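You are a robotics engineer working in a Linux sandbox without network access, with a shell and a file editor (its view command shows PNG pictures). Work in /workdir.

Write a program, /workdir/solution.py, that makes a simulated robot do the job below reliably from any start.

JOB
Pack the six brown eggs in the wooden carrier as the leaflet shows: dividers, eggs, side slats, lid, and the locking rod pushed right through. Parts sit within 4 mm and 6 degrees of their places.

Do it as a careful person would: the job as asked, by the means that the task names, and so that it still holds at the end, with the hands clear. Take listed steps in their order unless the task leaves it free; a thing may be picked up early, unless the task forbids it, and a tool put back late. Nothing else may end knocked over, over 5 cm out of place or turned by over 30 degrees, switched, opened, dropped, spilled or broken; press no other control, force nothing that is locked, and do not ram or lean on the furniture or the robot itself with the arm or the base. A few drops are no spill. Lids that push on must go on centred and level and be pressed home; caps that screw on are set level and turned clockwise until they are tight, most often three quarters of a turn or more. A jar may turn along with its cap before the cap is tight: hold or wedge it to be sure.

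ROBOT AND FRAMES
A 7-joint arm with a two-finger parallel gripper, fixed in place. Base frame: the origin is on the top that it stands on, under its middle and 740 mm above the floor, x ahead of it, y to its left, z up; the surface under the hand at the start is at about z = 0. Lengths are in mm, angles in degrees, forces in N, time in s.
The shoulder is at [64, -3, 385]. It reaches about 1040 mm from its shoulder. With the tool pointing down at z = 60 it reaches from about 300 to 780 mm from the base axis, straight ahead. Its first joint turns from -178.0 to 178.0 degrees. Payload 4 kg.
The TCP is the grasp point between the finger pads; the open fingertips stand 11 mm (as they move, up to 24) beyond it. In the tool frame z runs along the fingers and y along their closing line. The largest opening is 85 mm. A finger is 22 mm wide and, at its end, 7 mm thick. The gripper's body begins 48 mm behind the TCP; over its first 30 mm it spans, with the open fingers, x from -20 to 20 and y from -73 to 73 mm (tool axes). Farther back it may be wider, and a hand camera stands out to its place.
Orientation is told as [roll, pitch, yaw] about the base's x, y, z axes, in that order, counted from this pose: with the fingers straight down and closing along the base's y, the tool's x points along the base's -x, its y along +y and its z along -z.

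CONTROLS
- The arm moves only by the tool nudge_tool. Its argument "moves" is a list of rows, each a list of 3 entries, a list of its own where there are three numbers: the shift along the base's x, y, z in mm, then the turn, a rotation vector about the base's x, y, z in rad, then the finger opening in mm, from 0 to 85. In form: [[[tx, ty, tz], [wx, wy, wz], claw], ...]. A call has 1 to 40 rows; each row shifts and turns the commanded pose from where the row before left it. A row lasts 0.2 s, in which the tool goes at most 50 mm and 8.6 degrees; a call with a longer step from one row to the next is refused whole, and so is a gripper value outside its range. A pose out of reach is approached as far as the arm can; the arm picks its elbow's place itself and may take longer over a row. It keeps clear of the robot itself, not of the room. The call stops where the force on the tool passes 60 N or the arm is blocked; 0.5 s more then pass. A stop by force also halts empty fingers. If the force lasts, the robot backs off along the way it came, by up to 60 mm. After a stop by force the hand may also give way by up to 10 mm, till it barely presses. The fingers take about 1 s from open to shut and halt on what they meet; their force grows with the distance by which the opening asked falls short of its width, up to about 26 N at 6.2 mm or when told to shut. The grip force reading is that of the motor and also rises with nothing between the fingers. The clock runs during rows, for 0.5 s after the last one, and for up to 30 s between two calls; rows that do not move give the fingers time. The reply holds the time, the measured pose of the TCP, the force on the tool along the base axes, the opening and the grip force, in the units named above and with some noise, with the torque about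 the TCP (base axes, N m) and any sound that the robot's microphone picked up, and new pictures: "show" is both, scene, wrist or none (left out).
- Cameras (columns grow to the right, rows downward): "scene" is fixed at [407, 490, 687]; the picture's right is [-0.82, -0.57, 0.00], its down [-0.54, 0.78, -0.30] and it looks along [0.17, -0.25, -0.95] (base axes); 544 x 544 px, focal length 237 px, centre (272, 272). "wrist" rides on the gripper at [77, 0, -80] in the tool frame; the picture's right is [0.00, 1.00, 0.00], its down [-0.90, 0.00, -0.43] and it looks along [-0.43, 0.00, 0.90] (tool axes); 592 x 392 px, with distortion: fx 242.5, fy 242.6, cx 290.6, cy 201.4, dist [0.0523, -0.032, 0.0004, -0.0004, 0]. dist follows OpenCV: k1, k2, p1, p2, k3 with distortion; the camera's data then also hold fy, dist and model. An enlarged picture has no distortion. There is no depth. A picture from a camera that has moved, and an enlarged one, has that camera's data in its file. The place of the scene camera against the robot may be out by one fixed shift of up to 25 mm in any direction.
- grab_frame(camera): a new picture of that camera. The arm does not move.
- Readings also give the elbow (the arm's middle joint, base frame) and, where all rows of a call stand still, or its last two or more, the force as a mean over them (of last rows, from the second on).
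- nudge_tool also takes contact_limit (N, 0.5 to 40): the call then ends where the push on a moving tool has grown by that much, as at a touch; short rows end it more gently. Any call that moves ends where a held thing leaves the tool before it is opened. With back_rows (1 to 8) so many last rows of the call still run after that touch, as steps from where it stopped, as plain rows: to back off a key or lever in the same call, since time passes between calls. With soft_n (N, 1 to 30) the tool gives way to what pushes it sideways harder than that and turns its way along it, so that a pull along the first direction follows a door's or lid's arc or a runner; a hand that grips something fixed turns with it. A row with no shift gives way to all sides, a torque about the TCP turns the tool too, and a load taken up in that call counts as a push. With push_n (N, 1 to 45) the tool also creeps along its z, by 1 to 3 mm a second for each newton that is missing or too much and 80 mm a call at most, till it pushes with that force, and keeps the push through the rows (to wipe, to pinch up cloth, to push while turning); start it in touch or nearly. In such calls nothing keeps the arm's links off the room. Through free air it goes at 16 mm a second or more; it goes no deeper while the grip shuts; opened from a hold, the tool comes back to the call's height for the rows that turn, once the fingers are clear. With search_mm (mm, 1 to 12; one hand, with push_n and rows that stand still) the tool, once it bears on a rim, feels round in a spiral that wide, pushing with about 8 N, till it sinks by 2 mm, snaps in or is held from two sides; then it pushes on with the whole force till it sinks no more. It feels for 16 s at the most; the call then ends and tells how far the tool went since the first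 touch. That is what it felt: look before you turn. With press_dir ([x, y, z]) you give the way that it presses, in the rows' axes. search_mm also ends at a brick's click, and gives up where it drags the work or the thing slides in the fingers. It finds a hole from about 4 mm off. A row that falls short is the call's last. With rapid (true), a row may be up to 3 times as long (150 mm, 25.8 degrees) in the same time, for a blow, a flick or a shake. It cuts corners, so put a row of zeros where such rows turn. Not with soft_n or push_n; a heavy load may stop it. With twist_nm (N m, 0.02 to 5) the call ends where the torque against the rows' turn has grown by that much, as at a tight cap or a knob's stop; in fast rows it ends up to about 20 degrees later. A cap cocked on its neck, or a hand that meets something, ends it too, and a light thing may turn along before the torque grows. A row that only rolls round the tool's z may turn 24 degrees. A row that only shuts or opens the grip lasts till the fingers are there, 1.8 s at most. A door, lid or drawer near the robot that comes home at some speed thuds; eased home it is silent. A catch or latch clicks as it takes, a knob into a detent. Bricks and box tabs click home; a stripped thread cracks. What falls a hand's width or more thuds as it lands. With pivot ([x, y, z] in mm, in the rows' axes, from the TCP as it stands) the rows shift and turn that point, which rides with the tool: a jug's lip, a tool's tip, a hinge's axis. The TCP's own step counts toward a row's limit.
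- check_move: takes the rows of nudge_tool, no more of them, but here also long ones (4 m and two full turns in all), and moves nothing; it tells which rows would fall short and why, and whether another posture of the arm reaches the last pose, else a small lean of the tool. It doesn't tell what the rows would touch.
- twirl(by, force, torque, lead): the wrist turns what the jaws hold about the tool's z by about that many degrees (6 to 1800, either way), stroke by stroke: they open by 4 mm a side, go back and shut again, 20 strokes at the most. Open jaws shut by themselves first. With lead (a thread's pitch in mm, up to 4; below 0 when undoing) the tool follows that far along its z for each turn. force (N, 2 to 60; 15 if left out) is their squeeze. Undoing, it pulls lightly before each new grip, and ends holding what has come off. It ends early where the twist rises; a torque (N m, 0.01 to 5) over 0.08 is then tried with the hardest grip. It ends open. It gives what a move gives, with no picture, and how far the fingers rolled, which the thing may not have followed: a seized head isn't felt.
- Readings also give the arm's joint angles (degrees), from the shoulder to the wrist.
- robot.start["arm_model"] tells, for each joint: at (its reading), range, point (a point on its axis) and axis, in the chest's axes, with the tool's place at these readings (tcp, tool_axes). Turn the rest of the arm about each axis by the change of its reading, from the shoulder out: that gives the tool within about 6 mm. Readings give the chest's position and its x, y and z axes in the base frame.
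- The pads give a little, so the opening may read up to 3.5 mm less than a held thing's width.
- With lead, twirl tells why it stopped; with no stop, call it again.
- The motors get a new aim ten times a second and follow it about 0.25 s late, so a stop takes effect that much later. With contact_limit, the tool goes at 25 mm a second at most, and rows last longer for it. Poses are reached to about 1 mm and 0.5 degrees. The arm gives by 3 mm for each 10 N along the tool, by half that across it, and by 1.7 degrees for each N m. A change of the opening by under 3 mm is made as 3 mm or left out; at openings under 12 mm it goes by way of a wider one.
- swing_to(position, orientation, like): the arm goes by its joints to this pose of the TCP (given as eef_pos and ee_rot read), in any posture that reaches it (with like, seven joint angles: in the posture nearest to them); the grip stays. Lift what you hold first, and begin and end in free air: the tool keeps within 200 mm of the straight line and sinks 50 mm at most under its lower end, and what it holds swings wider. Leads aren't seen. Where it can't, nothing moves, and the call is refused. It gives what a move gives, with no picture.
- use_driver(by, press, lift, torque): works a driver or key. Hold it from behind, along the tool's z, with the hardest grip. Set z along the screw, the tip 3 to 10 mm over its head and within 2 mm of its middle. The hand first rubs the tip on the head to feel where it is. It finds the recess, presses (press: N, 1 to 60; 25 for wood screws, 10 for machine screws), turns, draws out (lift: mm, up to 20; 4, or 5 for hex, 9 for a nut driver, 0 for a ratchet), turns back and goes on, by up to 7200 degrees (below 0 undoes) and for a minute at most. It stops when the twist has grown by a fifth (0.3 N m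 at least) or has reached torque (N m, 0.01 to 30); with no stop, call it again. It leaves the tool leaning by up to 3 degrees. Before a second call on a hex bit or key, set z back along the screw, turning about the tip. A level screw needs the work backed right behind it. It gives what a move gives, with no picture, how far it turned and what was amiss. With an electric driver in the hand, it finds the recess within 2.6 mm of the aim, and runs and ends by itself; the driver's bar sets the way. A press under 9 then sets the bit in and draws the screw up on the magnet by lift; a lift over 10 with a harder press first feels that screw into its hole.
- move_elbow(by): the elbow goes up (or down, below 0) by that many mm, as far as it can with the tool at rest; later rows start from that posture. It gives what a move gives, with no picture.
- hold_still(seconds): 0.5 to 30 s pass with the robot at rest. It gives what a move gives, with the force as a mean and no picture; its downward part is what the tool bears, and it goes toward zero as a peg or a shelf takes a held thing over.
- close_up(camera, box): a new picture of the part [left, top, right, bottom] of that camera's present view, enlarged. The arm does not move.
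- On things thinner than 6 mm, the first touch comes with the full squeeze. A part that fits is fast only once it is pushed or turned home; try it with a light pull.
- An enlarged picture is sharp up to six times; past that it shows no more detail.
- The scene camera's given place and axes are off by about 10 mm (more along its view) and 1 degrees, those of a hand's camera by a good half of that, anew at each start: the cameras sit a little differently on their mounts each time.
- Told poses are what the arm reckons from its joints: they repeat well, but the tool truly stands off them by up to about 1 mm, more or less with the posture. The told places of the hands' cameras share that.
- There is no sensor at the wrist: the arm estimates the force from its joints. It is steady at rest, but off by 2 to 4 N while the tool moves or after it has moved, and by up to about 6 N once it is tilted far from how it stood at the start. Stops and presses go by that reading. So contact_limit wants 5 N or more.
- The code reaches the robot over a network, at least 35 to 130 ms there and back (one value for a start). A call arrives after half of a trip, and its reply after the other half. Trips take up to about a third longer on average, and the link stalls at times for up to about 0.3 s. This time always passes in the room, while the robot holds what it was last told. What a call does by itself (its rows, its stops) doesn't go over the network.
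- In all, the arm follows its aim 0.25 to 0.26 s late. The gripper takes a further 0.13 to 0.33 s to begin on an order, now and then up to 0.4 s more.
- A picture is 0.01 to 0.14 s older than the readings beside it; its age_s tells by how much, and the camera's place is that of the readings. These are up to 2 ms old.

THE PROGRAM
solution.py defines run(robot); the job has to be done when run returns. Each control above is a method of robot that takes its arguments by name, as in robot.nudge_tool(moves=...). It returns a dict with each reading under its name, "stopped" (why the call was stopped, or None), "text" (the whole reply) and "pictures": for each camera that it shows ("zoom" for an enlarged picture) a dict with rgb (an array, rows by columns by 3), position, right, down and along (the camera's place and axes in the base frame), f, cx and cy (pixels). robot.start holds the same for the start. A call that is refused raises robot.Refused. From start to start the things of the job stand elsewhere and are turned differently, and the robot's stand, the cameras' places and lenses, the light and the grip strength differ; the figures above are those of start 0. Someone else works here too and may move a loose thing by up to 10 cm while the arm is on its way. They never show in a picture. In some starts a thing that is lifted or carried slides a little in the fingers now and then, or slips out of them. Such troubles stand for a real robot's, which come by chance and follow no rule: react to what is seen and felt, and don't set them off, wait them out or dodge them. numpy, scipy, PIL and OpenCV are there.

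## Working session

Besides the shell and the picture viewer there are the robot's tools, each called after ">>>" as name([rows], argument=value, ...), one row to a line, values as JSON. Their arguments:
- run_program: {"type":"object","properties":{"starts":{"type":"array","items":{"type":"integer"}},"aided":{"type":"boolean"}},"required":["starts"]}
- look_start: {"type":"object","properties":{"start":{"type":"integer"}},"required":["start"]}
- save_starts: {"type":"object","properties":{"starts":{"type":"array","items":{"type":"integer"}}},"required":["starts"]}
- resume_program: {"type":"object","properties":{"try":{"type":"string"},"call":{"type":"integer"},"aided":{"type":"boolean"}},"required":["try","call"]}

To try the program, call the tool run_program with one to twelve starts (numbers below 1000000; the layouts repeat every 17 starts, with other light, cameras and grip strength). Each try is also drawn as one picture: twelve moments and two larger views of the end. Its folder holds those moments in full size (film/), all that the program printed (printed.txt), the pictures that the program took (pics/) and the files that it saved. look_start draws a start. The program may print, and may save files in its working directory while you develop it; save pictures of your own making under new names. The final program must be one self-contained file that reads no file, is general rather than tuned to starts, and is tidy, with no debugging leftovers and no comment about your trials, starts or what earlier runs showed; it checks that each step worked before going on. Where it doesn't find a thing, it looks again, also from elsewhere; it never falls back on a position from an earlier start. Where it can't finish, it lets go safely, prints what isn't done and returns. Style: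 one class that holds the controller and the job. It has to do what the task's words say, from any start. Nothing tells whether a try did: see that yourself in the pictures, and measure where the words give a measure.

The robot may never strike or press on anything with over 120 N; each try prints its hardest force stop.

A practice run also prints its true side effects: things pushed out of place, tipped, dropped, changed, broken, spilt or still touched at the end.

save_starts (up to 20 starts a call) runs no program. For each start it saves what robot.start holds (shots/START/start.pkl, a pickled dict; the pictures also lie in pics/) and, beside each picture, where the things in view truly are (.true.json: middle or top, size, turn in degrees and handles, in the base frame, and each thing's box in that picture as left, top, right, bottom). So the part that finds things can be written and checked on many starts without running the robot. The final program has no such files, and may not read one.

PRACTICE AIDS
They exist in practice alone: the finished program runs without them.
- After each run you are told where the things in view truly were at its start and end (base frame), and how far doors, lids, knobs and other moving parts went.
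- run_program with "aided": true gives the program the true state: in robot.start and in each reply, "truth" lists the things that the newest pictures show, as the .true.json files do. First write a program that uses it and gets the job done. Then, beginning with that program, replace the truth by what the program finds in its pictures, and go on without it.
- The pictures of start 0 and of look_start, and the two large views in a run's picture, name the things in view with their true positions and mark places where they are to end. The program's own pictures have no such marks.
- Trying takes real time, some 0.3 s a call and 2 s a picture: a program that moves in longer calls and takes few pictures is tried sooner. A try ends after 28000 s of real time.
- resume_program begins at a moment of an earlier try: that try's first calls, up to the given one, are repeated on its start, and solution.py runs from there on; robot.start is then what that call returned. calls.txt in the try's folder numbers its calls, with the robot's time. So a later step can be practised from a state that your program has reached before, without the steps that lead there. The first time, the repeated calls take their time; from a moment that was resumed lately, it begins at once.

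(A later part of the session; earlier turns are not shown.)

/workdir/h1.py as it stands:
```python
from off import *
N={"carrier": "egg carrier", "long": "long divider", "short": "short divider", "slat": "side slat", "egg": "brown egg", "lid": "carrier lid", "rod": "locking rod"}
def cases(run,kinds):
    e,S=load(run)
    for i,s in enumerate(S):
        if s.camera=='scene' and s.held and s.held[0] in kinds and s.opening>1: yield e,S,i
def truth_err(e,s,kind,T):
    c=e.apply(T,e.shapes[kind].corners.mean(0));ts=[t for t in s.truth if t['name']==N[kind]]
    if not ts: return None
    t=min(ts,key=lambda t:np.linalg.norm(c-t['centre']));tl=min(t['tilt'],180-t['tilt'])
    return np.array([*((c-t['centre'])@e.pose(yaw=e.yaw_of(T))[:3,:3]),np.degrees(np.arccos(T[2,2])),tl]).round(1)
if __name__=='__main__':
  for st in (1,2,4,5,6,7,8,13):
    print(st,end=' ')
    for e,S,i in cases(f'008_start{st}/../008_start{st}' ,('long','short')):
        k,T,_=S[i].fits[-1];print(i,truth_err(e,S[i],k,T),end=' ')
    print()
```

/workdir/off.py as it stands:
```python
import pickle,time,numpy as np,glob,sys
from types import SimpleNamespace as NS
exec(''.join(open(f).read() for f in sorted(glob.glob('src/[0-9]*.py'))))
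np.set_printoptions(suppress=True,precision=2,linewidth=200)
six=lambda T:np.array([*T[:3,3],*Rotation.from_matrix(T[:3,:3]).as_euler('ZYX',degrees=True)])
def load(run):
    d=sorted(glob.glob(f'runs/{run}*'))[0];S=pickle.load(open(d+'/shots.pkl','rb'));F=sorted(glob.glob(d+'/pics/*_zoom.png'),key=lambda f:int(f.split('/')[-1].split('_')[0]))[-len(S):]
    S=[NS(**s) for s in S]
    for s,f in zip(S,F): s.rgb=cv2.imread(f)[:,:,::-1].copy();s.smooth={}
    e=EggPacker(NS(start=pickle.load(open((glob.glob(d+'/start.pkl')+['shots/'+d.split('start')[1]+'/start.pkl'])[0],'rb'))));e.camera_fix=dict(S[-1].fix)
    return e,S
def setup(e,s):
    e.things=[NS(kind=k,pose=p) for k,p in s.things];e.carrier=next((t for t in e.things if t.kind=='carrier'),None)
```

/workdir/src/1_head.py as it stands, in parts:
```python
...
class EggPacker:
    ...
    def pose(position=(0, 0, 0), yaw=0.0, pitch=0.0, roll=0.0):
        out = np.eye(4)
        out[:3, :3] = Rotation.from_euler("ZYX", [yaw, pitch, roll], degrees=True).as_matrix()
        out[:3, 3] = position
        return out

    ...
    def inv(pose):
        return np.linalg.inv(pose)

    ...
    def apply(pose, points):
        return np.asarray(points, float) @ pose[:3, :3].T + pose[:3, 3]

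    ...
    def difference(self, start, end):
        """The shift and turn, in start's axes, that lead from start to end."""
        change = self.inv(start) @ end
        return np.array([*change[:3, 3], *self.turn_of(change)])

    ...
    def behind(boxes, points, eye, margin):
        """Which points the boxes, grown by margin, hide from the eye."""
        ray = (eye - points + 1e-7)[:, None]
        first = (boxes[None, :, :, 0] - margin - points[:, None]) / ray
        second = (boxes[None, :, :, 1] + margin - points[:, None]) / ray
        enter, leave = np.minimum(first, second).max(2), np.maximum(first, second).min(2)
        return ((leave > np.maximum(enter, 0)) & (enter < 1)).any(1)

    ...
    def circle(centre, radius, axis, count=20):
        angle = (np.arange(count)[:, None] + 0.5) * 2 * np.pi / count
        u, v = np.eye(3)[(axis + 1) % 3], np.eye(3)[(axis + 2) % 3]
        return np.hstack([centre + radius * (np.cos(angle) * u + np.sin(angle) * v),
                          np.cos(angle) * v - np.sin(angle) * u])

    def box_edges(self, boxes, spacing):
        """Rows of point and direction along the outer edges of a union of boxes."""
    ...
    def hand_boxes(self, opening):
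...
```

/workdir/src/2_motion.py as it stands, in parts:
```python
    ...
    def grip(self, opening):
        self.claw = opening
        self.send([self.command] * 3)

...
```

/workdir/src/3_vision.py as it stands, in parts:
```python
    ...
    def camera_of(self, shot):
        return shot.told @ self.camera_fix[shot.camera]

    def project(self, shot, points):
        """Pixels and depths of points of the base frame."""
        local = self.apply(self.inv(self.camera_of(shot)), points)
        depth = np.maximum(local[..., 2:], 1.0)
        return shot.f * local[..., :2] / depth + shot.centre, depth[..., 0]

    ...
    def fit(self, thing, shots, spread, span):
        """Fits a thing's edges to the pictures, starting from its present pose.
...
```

```bash
cd /workdir
cat > g4.py <<'E'
from h1 import *
for st in (1,2,6,7,8):
    for n,(e,S,i) in enumerate(cases(f'009_start{st}',('egg',))):
        if n not in (0,2,4): continue
        s=S[i];setup(e,s)
        th=min((t for t in e.things if t.kind=='egg'),key=lambda t:np.linalg.norm(t.pose[:3,3]-s.tool[:3,3]))
        p0=th.pose
        th.pose,sup=e.fit(th,[S[i-2],s],(2,2,2,8,8,.01),3)
        th.pose,sup=e.fit(th,[S[i-2],s],(2,2,2,8,8,.01),1.6)
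        H=e.inv(s.tool)@th.pose
        k=S[i+1];setup(e,k);c=e.carrier;c.pose,_=e.fit(c,[k],(2,2,.5,.05,.05,1),3)
        print(st,i,f'{sup:.2f}',truth_err(e,s,'egg',th.pose),'d',e.difference(p0,th.pose)[:5].round(1),'hand',(np.diag([1,-1,-1,1])@H)[:3,3].round(1),'rel',(e.inv(c.pose)@k.tool@H)[:3,3].round(1),'end',e.difference(c.pose,S[i+3].fits[-1][1])[:5].round(1))
E
python3 g4.py | sed 's/  */ /g'
cat > g5.py <<'E'
from h1 import *
ims=[]
for st,i in ((1,43),(7,43),(6,64)):
    e,S=load(f'009_start{st}')
    for j in (i-2,i):
        s=S[j];im=s.rgb[...,::-1].copy();P=e.apply(s.tool,e.box_edges(e.hand_boxes(s.opening),3.0)[:,:3])
        eye=e.camera_of(s)[:3,3];hb=e.hand_boxes(s.opening);P=P[~e.behind(hb[hb[:,0,1]<60],e.apply(e.inv(s.tool),P),e.apply(e.inv(s.tool),eye),-.05)]
        for u in e.project(s,P)[0]:
            if np.abs(u).max()<2000: cv2.circle(im,tuple((u*16).astype(int)),10,(0,255,0),-1,cv2.LINE_AA,4)
        ims.append(cv2.resize(im,None,fx=500/im.shape[1],fy=500/im.shape[1]))
cv2.imwrite('tmp/m.jpg',np.vstack([np.hstack(ims[::2]),np.hstack(ims[1::2])]))
E
python3 g5.py
```

```text
1 43 0.90 [ 0.9 0.1 -0.1 1.7 1. ] d [ 0.1 0. 0.2 -1. 1.3] hand [ 0.7 0.1 -28.4] rel [-57.9 -29.1 35.5] end [-57.8 -27.1 34.7 -5.5 1.7]
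1 59 0.95 [-0.1 0.7 0.2 3. 2. ] d [ 0.3 0.3 0.4 -2.7 1.5] hand [ 0.5 0.1 -27.8] rel [ 0.2 -28.5 36.9] end [ 0.4 -26.5 34.9 -6.7 1.2]
1 75 0.95 [ 0.7 0.3 -0.8 1.8 1. ] d [-0.1 -0.1 -0.2 -0.8 1.5] hand [ -0.8 -0.1 -25.7] rel [ 57.7 -28.9 40. ] end [ 58.6 -27.3 34.7 -7.8 1.6]
2 43 0.84 [-263.4 -2. 59.2 1.9 1. ] d [ 0.2 -0.2 0.2 1.4 1.5] hand [ -0.6 0. -30.5] rel [-57.9 -29.1 35.8] end [-58.3 -28.4 34.3 -2.6 0.7]
2 59 0.89 [ 0.2 0.3 -0.6 2.1 1. ] d [ 0.3 -0.1 0.4 0.3 2. ] hand [ -1. -0. -30.1] rel [ 0.6 -28.6 37.6] end [ -0.4 -27. 34.5 -6.5 -1. ]
2 75 0.89 [0.3 0.2 0.3 4.7 3. ] d [ 0.6 -0.2 1.5 1.8 4.1] hand [ -1.7 -0.6 -25.4] rel [ 58.3 -29.1 41.7] end [ 57.2 -28. 33.8 0.6 -7.6]
6 64 0.94 [-0.1 0.4 0.1 2.3 1. ] d [ 0.3 -0.1 0.3 0.8 2.2] hand [ 0.3 -0. -29.3] rel [-57.7 -28.9 36.4] end [-58.1 -28.8 34.8 -3.2 1. ]
6 80 0.97 [ 0.2 0.4 -0.2 4. 4. ] d [ 0.5 -0.2 -0.8 -3.4 2.2] hand [ -0.2 -0.2 -30.4] rel [ 0.3 -28.6 36. ] end [ -0.4 -28.1 34.9 -4.7 -0.3]
6 96 0.84 [ 0.5 -0.2 -0.7 3.4 1. ] d [0.3 0.1 0.3 0.2 3.3] hand [ -1.9 -0.3 -24.8] rel [ 58.6 -28.8 41.7] end [ 60.6 -29.2 34.7 5.6 6.9]
7 43 0.91 [ 0.2 0.4 -0.2 2.8 2. ] d [ 0.3 0.2 0.3 -2.7 0.9] hand [ -0.9 0.2 -28.7] rel [-57.5 -28.7 36.7] end [-58.4 -28.2 35.7 -4.8 -0.7]
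7 59 0.85 [1.1 0.2 0.5 3.7 3. ] d [ 0.6 0.2 0.8 -3.3 1.6] hand [ -0.9 -0. -28. ] rel [ 0.6 -28.3 37.5] end [ -0.3 -28.1 36.3 -4.4 -0.3]
7 75 0.90 [ 0.5 0.4 -0.2 6.4 5. ] d [ 0.8 0.3 -2.4 -6.4 1.4] hand [ -1. -0. -29.5] rel [ 57.4 -28. 36.1] end [ 58.5 -27.7 34.8 -5. 1.9]
8 41 0.90 [-242.5 -19. 54.9 3.9 1. ] d [-0.1 0.1 -1.8 -3.6 1. ] hand [ 0.7 0.3 -30.4] rel [-58. -28.6 35.6] end [-58.2 -28.8 35.5 -3.6 1.2]
8 57 0.93 [1.3 0.2 0.2 2.8 2. ] d [ 0.2 0.1 0.2 -1.4 2.1] hand [ 1.1 0.3 -29.3] rel [ 0.2 -29. 36.9] end [ -0.4 -28.8 35.6 -2.9 0.7]
8 73 0.91 [ 1.2 1. -0.1 5.3 1. ] d [-0. 0.5 0.3 -5.1 1. ] hand [ 1.2 0.2 -26.1] rel [ 58.3 -29. 39.3] end [ 59.2 -30.1 34.7 4.5 6.4]
```

View /workdir/tmp/m.jpg

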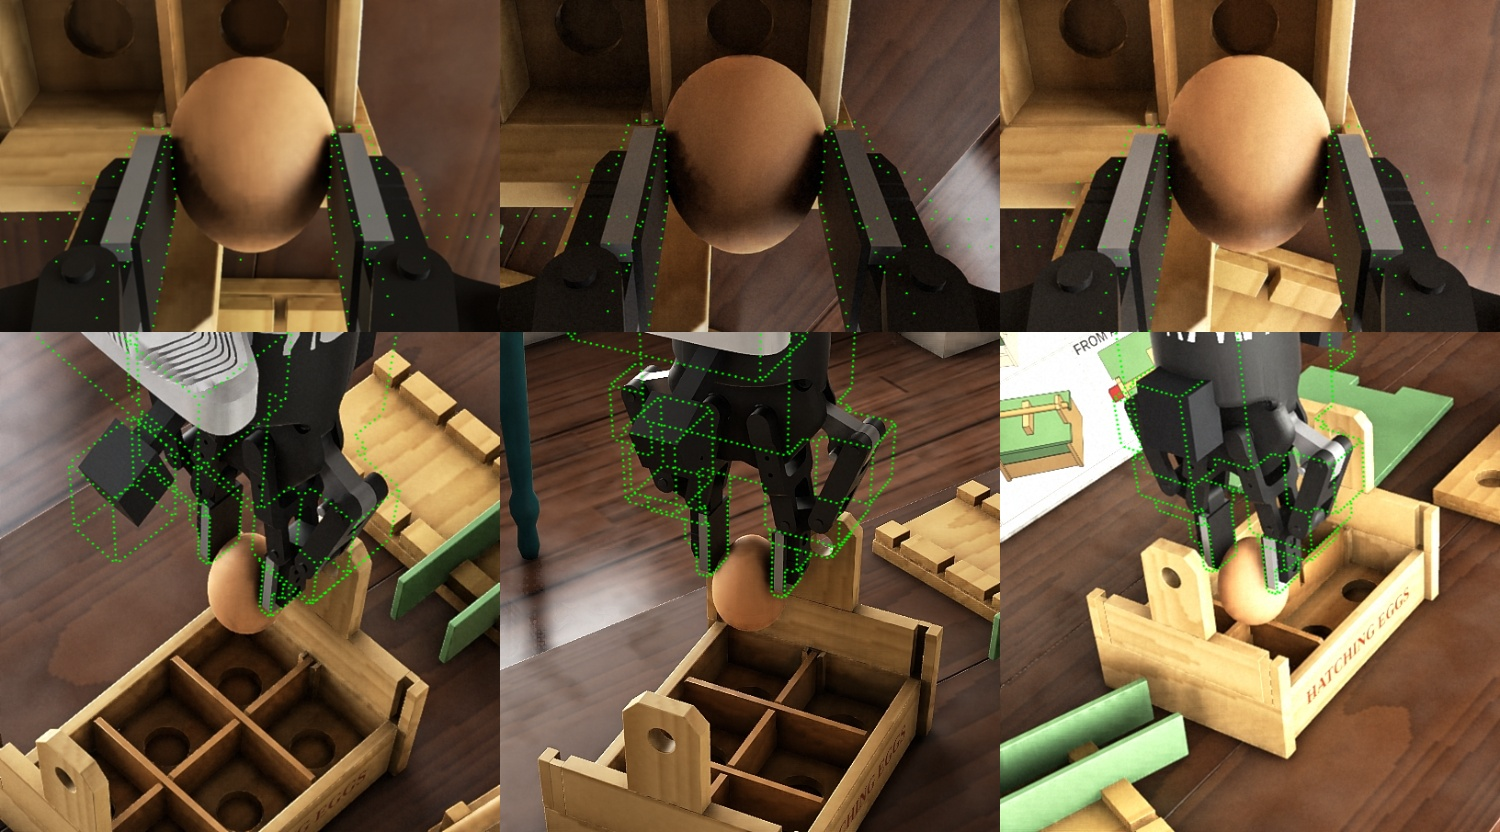

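```bash
cd /workdir && cat src/1_head.py src/2_motion.py
```

```text
"""Packs six eggs in the wooden carrier: dividers, eggs, side slats, lid and locking rod.

Poses are 4 x 4 matrices in the base frame, in mm. Each part is known by its shape, and is
located by fitting the edges of that shape to pictures of the hand camera.
"""
from types import SimpleNamespace

import cv2
import numpy as np
from scipy.linalg import block_diag
from scipy.optimize import least_squares
from scipy.spatial.transform import Rotation

# Shapes as boxes (x0, x1, y0, y1, z0, z1), each mirrored in x and y; x runs along the part.
BOXES = {
    "carrier": [(-85, 85, -56.5, 56.5, 0, 12.1), (-85, 85, 56.5, 63.8, 0, 41),
                (85, 95, -70, 70, 0, 41), (85, 95, -56.95, 56.95, 41, 72.3),
                (90.8, 95, 56.95, 62.95, 41, 72.3), (85, 95, 62.95, 70, 41, 72.3),
                (85, 95, -20, 20, 72.3, 120), (85, 95, -11.7, 11.7, 120, 128),
                (80, 85, 2.5, 6.5, 12.1, 39)],
    "long": [(-84.5, 84.5, -2, 2, 2, 14), (-82.5, 82.5, -2, 2, 0, 2),
             (31.5, 84.5, -2, 2, 14, 26), (33, 82.5, -2, 2, 26, 28),
             (-26.5, 26.5, -2, 2, 14, 26), (-25, 25, -2, 2, 26, 28)],
    "short": [(-55, 55, -2, 2, 14, 26), (-53, 53, -2, 2, 26, 28),
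              (2.5, 55, -2, 2, 2, 14), (4, 53, -2, 2, 0, 2)],
    "slat": [(-90, 90, -2.5, 2.5, 0, 31)],
    "lid": [(-84.2, 84.2, -21.2, 21.2, 0, 6), (-100, 100, 21.2, 70, 0, 6),
            (-8, 8, -34.7, 34.7, 6, 30)],
    "rack": [(-50, 50, -100, 100, 0, 10), (34, 50, 3, 37, 10, 18),
             (34, 50, 43, 77, 10, 18), (34, 50, 83, 100, 10, 18)],
    "board": [(-110, 110, -70, 70, 0, 14)],
    "egg": [(-20.8, 20.8, -11, 11, -17, 13), (-11, 11, -20.8, 20.8, -17, 13),
            (-16, 16, -16, 16, -23, 20), (-9, 9, -9, 9, -28, 28)],
    "rod": [(-91, 115, -6, 6, -6, 6), (-115, -91, -12, 12, -12, 12)],
}
# Each plate's least tilt of the hand and the place of the grip along it.
PLATES = {"long": (12, 3), "short": (22, -15), "slat": (0, 8)}
GREEN = ("slat", "lid")
CELLS = [(x, y) for x in (-57.85, 0.0, 57.85) for y in (-28.85, 28.85)]
FLOOR_Z, CELL_WALL_Z, END_WALL_Z, POST_Z, BORE_Z = 12.1, 41.0, 72.3, 128.0, 110.55
CUP_RADIUS, BORE_RADIUS = 12.45, 6.7
NOTCH_X, GROOVE_Y = 29.0, 59.95
EGG_RADIUS, EGG_HALF, EGG_TAPER, EGG_WAIST, EGG_SEAT_Z = 20.8, 28.0, 0.11, -3.0, 34.7

HAND_DOWN = np.diag([1.0, -1.0, -1.0])
READING_ZERO = np.diag([-1.0, 1.0, -1.0])
TRAVEL_Z = 195.0
OPEN = 85.0


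class EggPacker:
    """The robot's controller and the packing job. A step that fails raises RuntimeError."""

    def __init__(self, robot):
        self.robot = robot
        self.read(robot.start)
        self.command = self.tool.copy()
        self.claw = OPEN
        self.views = robot.start["pictures"]
        self.mount = self.inv(self.tool) @ self.told_camera(self.views["wrist"])
        self.camera_fix = {"wrist": np.eye(4), "scene": np.eye(4)}
        self.bloom = 0.7
        self.shapes = {kind: self.make_shape(kind) for kind in BOXES}
        self.things = []
        self.carrier = None
        self.held = None
        self.measure_arm(robot.start)

    # ---------------------------------------------------------------- geometry

    @staticmethod
    def pose(position=(0, 0, 0), yaw=0.0, pitch=0.0, roll=0.0):
        out = np.eye(4)
        out[:3, :3] = Rotation.from_euler("ZYX", [yaw, pitch, roll], degrees=True).as_matrix()
        out[:3, 3] = position
        return out

    @staticmethod
    def twist(six):
        """The pose of a shift (mm) and a rotation vector (degrees)."""
        out = np.eye(4)
        out[:3, :3] = Rotation.from_rotvec(six[3:], degrees=True).as_matrix()
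        out[:3, 3] = six[:3]
        return out

    @staticmethod
    def turn_of(pose):
        return Rotation.from_matrix(pose[:3, :3]).as_rotvec(degrees=True)

    @staticmethod
    def yaw_of(pose):
        return float(np.degrees(np.arctan2(pose[1, 0], pose[0, 0])))

    @staticmethod
    def inv(pose):
        return np.linalg.inv(pose)

    @staticmethod
    def apply(pose, points):
        return np.asarray(points, float) @ pose[:3, :3].T + pose[:3, 3]

    @staticmethod
    def wrap(angle, period=360.0):
        return (angle + period / 2) % period - period / 2

    def difference(self, start, end):
        """The shift and turn, in start's axes, that lead from start to end."""
        change = self.inv(start) @ end
        return np.array([*change[:3, 3], *self.turn_of(change)])

    def raised(self, pose, by):
        return self.pose((0, 0, by)) @ pose

    def hand(self, position, heading, tilt=0.0, roll=0.0):
        """A tool pose: the camera's side faces heading, and the fingers swing that way by tilt."""
        out = self.pose(position, heading, -tilt, roll)
        out[:3, :3] = out[:3, :3] @ HAND_DOWN
        return out

    # ------------------------------------------------------------------ shapes

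    @staticmethod
    def mirrored(rows, in_x=True):
        boxes = {(*sorted((sx * x0, sx * x1)), *sorted((sy * y0, sy * y1)), z0, z1)
                 for x0, x1, y0, y1, z0, z1 in rows
                 for sx in ((1, -1) if in_x else (1,)) for sy in (1, -1)}
        return np.array(sorted(boxes), float).reshape(-1, 3, 2)

    @staticmethod
    def box_distance(boxes, points):
        """How far each point is from the nearest box; below 0 inside one."""
        gap = np.maximum(boxes[None, :, :, 0] - points[:, None], points[:, None] - boxes[None, :, :, 1])
        return (np.linalg.norm(np.maximum(gap, 0), axis=2) + np.minimum(gap.max(2), 0)).min(1)

    @staticmethod
    def behind(boxes, points, eye, margin):
        """Which points the boxes, grown by margin, hide from the eye."""
        ray = (eye - points + 1e-7)[:, None]
        first = (boxes[None, :, :, 0] - margin - points[:, None]) / ray
        second = (boxes[None, :, :, 1] + margin - points[:, None]) / ray
        enter, leave = np.minimum(first, second).max(2), np.maximum(first, second).min(2)
        return ((leave > np.maximum(enter, 0)) & (enter < 1)).any(1)

    @staticmethod
    def circle(centre, radius, axis, count=20):
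        angle = (np.arange(count)[:, None] + 0.5) * 2 * np.pi / count
        u, v = np.eye(3)[(axis + 1) % 3], np.eye(3)[(axis + 2) % 3]
        return np.hstack([centre + radius * (np.cos(angle) * u + np.sin(angle) * v),
                          np.cos(angle) * v - np.sin(angle) * u])

    def box_edges(self, boxes, spacing):
        """Rows of point and direction along the outer edges of a union of boxes."""
        rows = []
        for box in boxes:
            for axis in range(3):
                count = max(3, int((box[axis, 1] - box[axis, 0]) / spacing))
                for corner in ((0, 0), (0, 1), (1, 0), (1, 1)):
                    for along in (np.arange(count) + 0.7) / (count + 0.4):
                        share = np.roll([along, *corner], axis)
                        rows.append([*(box[:, 0] + share * (box[:, 1] - box[:, 0])), *np.eye(3)[axis]])
        rows = np.array(rows)
        u, v = np.roll(rows[:, 3:], 1, 1), np.roll(rows[:, 3:], 2, 1)
        filled = sum(self.box_distance(boxes, rows[:, :3] + 0.05 * (a * u + b * v)) < 0
                     for a in (1, -1) for b in (1, -1))
        return rows[filled == 1]

    def make_shape(self, kind):
        boxes = self.mirrored(BOXES[kind], in_x=kind != "rod")
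        edges = [self.box_edges(boxes, 4.0)]
        if kind == "carrier":
            edges += [self.circle((x, y, FLOOR_Z), CUP_RADIUS, 2) for x, y in CELLS]
            edges += [self.circle((x, 0, BORE_Z), BORE_RADIUS, 0) for x in (-95, -85, 85, 95)]
        low, high = boxes[:, :, 0].min(0), boxes[:, :, 1].max(0)
        corners = np.array(np.meshgrid(*zip(low, high))).reshape(3, -1).T
        return SimpleNamespace(boxes=boxes, edges=np.vstack(edges), high=high, corners=corners)

    @staticmethod
    def limb(height, radius, slope, eye):
        """The outline of a body turned about z, as seen from the eye."""
        cosine = (radius + slope * (eye[2] - height)) / max(np.hypot(*eye[:2]), 1e-6)
        rows = []
        for side in (1, -1):
            angle = np.arctan2(eye[1], eye[0]) + side * np.arccos(np.clip(cosine, -1, 1))
            points = np.column_stack([radius * np.cos(angle), radius * np.sin(angle), height])
            along = np.cross(np.column_stack([np.cos(angle), np.sin(angle), -slope]), eye - points)
            rows.append(np.hstack([points, along / np.linalg.norm(along, axis=1)[:, None]])[abs(cosine) < 1])
        return np.vstack(rows)

    def rod_outline(self, eye):
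        x = np.arange(-109.5, 115, 3.0)
        radius = np.where(x < -91, 12.0, np.interp(x, [109, 115], [6, 4]))
        sides = self.limb(x, radius, np.where(x > 109, -1 / 3, 0), np.roll(eye, -1))
        rows = [sides[:, [2, 0, 1, 5, 3, 4]]]
        for place, size, facing in ((115, 4, 1), (-91, 12, 1), (-115, 9.3, -1)):
            rim = self.circle((place, 0, 0), size, 0, 28)
            near_side = rim[:, 1:3] @ eye[1:] > size ** 2
            rows.append(rim[near_side | (facing * (eye[0] - place) > 0)])
        return np.vstack(rows)

    @staticmethod
    def egg_outline(eye, count=72):
        def surface(unit):
            bulge = EGG_RADIUS * (1 - EGG_TAPER * unit[..., 2:])
            return np.concatenate([bulge * unit[..., :2], EGG_HALF * unit[..., 2:]], axis=-1)

        ahead = eye / np.linalg.norm(eye)
        u, v = np.linalg.svd(ahead[None])[2][1:]
        around = np.linspace(0, 2 * np.pi, count, endpoint=False)[:, None, None]
        rise = np.linspace(-0.7, 0.9, 65)[None, :, None]
        outward = np.cos(around) * u + np.sin(around) * v
        stretch = np.array([EGG_RADIUS, EGG_RADIUS, EGG_HALF])
        unit = (np.cos(rise) * outward + np.sin(rise) * ahead) / stretch
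        points = surface(unit / np.linalg.norm(unit, axis=2, keepdims=True))
        spread = (points * outward).sum(2) / ((eye - points) @ ahead)
        rim = points[np.arange(count), spread.argmax(1)]
        along = np.roll(rim, 1, 0) - np.roll(rim, -1, 0)
        return np.hstack([rim, along / np.linalg.norm(along, axis=1)[:, None]])

    def outline(self, kind, eye):
        """The edges of a shape that an eye, given in the shape's own frame, can see."""
        if kind == "egg":
            return self.egg_outline(eye)
        if kind == "rod":
            return self.rod_outline(eye)
        shape = self.shapes[kind]
        edges = shape.edges[~self.behind(shape.boxes, shape.edges[:, :3], eye, -0.02)]
        if kind in GREEN:
            return edges[~self.behind(shape.boxes, edges[:, :3], 2 * edges[:, :3] - eye, -0.02)]
        return edges

    @staticmethod
    def tip_length(opening):
        """How far the fingertips stand beyond the TCP."""
        return 11 + 0.93 * (np.sqrt(57.15 ** 2 - (opening / 2 - 4.9) ** 2) - 43.0)

    def hand_boxes(self, opening):
        half, tip = opening / 2, self.tip_length(opening)
        return self.mirrored([
            (-11, 11, half, half + 7.5, tip - 18, tip), (-11, 11, half, half + 14, tip - 34, tip - 18),
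            (-14, 14, half, half + 34, tip - 46, tip - 34), (-20, 20, half, half + 40, -48, tip - 46),
            (-20, 20, -45, 45, -78, -48), (-14, 14, 45, min(65 + half / 3, 74), -78, -48),
            (-38, 38, -38, 38, -300, -78), (-58, -38, -15, 15, -122, -72),
            (65, 100, -13, 13, -109, -74), (38, 85, -46, 46, -170, -138)], in_x=False)

    def clearance(self, tool, opening, without=None):
        """The least distance between the hand at that pose and the table or a known thing."""
        points = self.apply(tool, self.box_edges(self.hand_boxes(opening), 6.0)[:, :3])
        gaps = [self.box_distance(self.shapes[thing.kind].boxes, self.apply(self.inv(thing.pose), points)).min()
                for thing in self.things if thing is not without]
        return min([points[:, 2].min(), *gaps])

    # ------------------------------------------------------------------ motion

    def measure_arm(self, start):
        model = start["arm_model"]
        joints = np.array(model["point"]) + start["chest position"]
        self.shoulder = np.array([*joints[0, :2], joints[1, 2]])
        self.hand_length = np.linalg.norm(np.array(model["tcp"]) - model["point"][5])
        upper, fore = np.linalg.norm(joints[3] - joints[1]), np.linalg.norm(joints[5] - joints[3])
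        folded = np.sqrt(upper ** 2 + fore ** 2 + 2 * upper * fore * np.cos(np.radians(model["range"][3][1])))
        self.wrist_range = (folded + 10, upper + fore - 14)

    def read(self, reply):
        self.tool = self.pose(reply["eef_pos"], *reply["ee_rot"][::-1])
        self.tool[:3, :3] = self.tool[:3, :3] @ READING_ZERO
        self.force = np.array(reply["ft_force"], float)
        self.torque = np.array(reply["torque"], float)
        self.width = float(reply["width"])
        self.joints = np.array(reply["joint angles"], float)
        self.stopped = reply["stopped"]

    def wrist_of(self, tool):
        return tool[:3, 3] - self.hand_length * tool[:3, 2] - self.shoulder

    def arm_coordinates(self, tool):
        """The wrist's bearing and radius, the TCP's height, and the hand's heading, tilt and roll."""
        wrist = self.wrist_of(tool)
        bearing = np.degrees(np.arctan2(wrist[1], wrist[0]))
        heading, pitch, roll = Rotation.from_matrix(tool[:3, :3] @ HAND_DOWN).as_euler("ZYX", degrees=True)
        return np.array([bearing, np.hypot(*wrist[:2]), tool[2, 3],
                         bearing + self.wrap(heading - bearing), -pitch, roll])

    def from_arm_coordinates(self, coordinates):
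        bearing, radius, height, *angles = coordinates
        tool = self.hand((0, 0, height), *angles)
        outward = np.array([np.cos(np.radians(bearing)), np.sin(np.radians(bearing))])
        tool[:2, 3] = self.shoulder[:2] + radius * outward + self.hand_length * tool[:2, 2]
        return tool

    def reachable(self, tool):
        bearing, _, _, heading, _, _ = self.arm_coordinates(tool)
        wrist = self.wrist_of(tool)
        span = np.linalg.norm(wrist)
        bent_back = span > 600 and tool[:3, 2] @ wrist / span < -0.45
        return self.wrist_range[0] < span < self.wrist_range[1] and abs(heading - bearing) < 150 and not bent_back

    def send(self, poses, **options):
        """Commands the poses, a row each. Tells whether the arm went all the way."""
        for first in range(0, len(poses), 40):
            rows = []
            for pose in poses[first:first + 40]:
                turn = np.radians(self.turn_of(pose @ self.inv(self.command)))
                rows.append([(pose[:3, 3] - self.command[:3, 3]).round(4).tolist(),
                             turn.round(7).tolist(), float(self.claw)])
                self.command = pose
            self.read(self.robot.nudge_tool(moves=rows, **options))
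            if self.stopped or np.linalg.norm(self.tool[:3, 3] - self.command[:3, 3]) > 6:
                self.command = self.tool.copy()
                return False
        return True

    def line(self, start, end, step):
        shift, turn = end[:3, 3] - start[:3, 3], self.turn_of(self.inv(start) @ end)
        count = int(max(np.linalg.norm(shift) / step, np.linalg.norm(turn) / 6)) + 1
        return [self.pose(shift * share) @ start @ self.twist([0, 0, 0, *(turn * share)])
                for share in np.arange(1, count + 1) / count]

    def arc(self, start, end):
        """A way round the robot's base that starts and ends gently."""
        first, last = self.arm_coordinates(start), self.arm_coordinates(end)
        length = np.linalg.norm(end[:3, 3] - start[:3, 3])
        count = int(max(length / 26, np.abs(last - first)[3:].sum() / 5, abs(last[0] - first[0]) / 2.5)) + 1
        shares = (1 - np.cos(np.pi * np.arange(1, count + 1) / count)) / 2
        return [self.from_arm_coordinates(first + share * (last - first)) for share in shares]

    def move(self, target, step=20.0, **options):
        return self.send(self.line(self.command, target, step) + [target], **options)

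    def swing(self, target):
        """Goes to a pose in free air by the joints, ending with the elbow up and the wrist untwisted."""
        bearing, _, _, heading, _, _ = self.arm_coordinates(target)
        angles = Rotation.from_matrix(target[:3, :3] @ READING_ZERO).as_euler("xyz", degrees=True)
        self.read(self.robot.swing_to(position=target[:3, 3].tolist(), orientation=angles.tolist(),
                                      like=[float(bearing), 20, 0, 95, 0, 50, float(heading - bearing)]))
        self.command = self.tool.copy() if self.stopped else target

    def travel(self, target, height=TRAVEL_Z, **options):
        """Goes up to at least that height, across, and down to the target."""
        start = self.raised(self.command, max(0.0, height - self.command[2, 3]))
        end = self.raised(target, max(0.0, height - target[2, 3]))
        way = self.line(self.command, start, 25) + self.arc(start, end) + self.line(end, target, 20)
        if not self.send(way + [target] * 3, **options):
            raise RuntimeError(f"the arm did not get to {target[:3, 3].round()} ({self.stopped})")
        if abs(self.wrap(self.joints[2])) > 25:
            self.read(self.robot.move_elbow(by=150))

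    def grip(self, opening):
        self.claw = opening
        self.send([self.command] * 3)

    def settle(self, target, points, tolerance, tries=14):
        """Approaches the target anew until points that ride with the tool are where they should be.

        The tolerance is in mm along the hand's heading, across it, and upward.
        """
        axes = self.pose(yaw=self.yaw_of(target))[:3, :3]
        wanted = self.apply(target, points)
        aim = target
        self.move(aim, 10)
        for attempt in range(tries):
            error = (self.apply(self.tool, points) - wanted) @ axes / tolerance
            if np.abs(error).max() < 1 + 0.04 * attempt:
                break
            turn = self.turn_of(self.inv(self.tool) @ target)
            askew = np.abs(error - error.mean(0)).max() > 0.6
            shift = -axes @ (error.mean(0) * tolerance)
            aim = self.pose(0.35 * shift) @ aim @ self.twist([0, 0, 0, *(0.35 * turn * askew)])
            side = (-1) ** attempt * (1.2 + 0.13 * (attempt % 5))
            away = self.pose((side, side, 1.3)) @ aim @ self.twist([0, 0, 0, 0, 0, 0.7 * side * askew])
            self.send([away, aim, aim])
        return (self.apply(self.tool, points) - wanted) @ axes
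```

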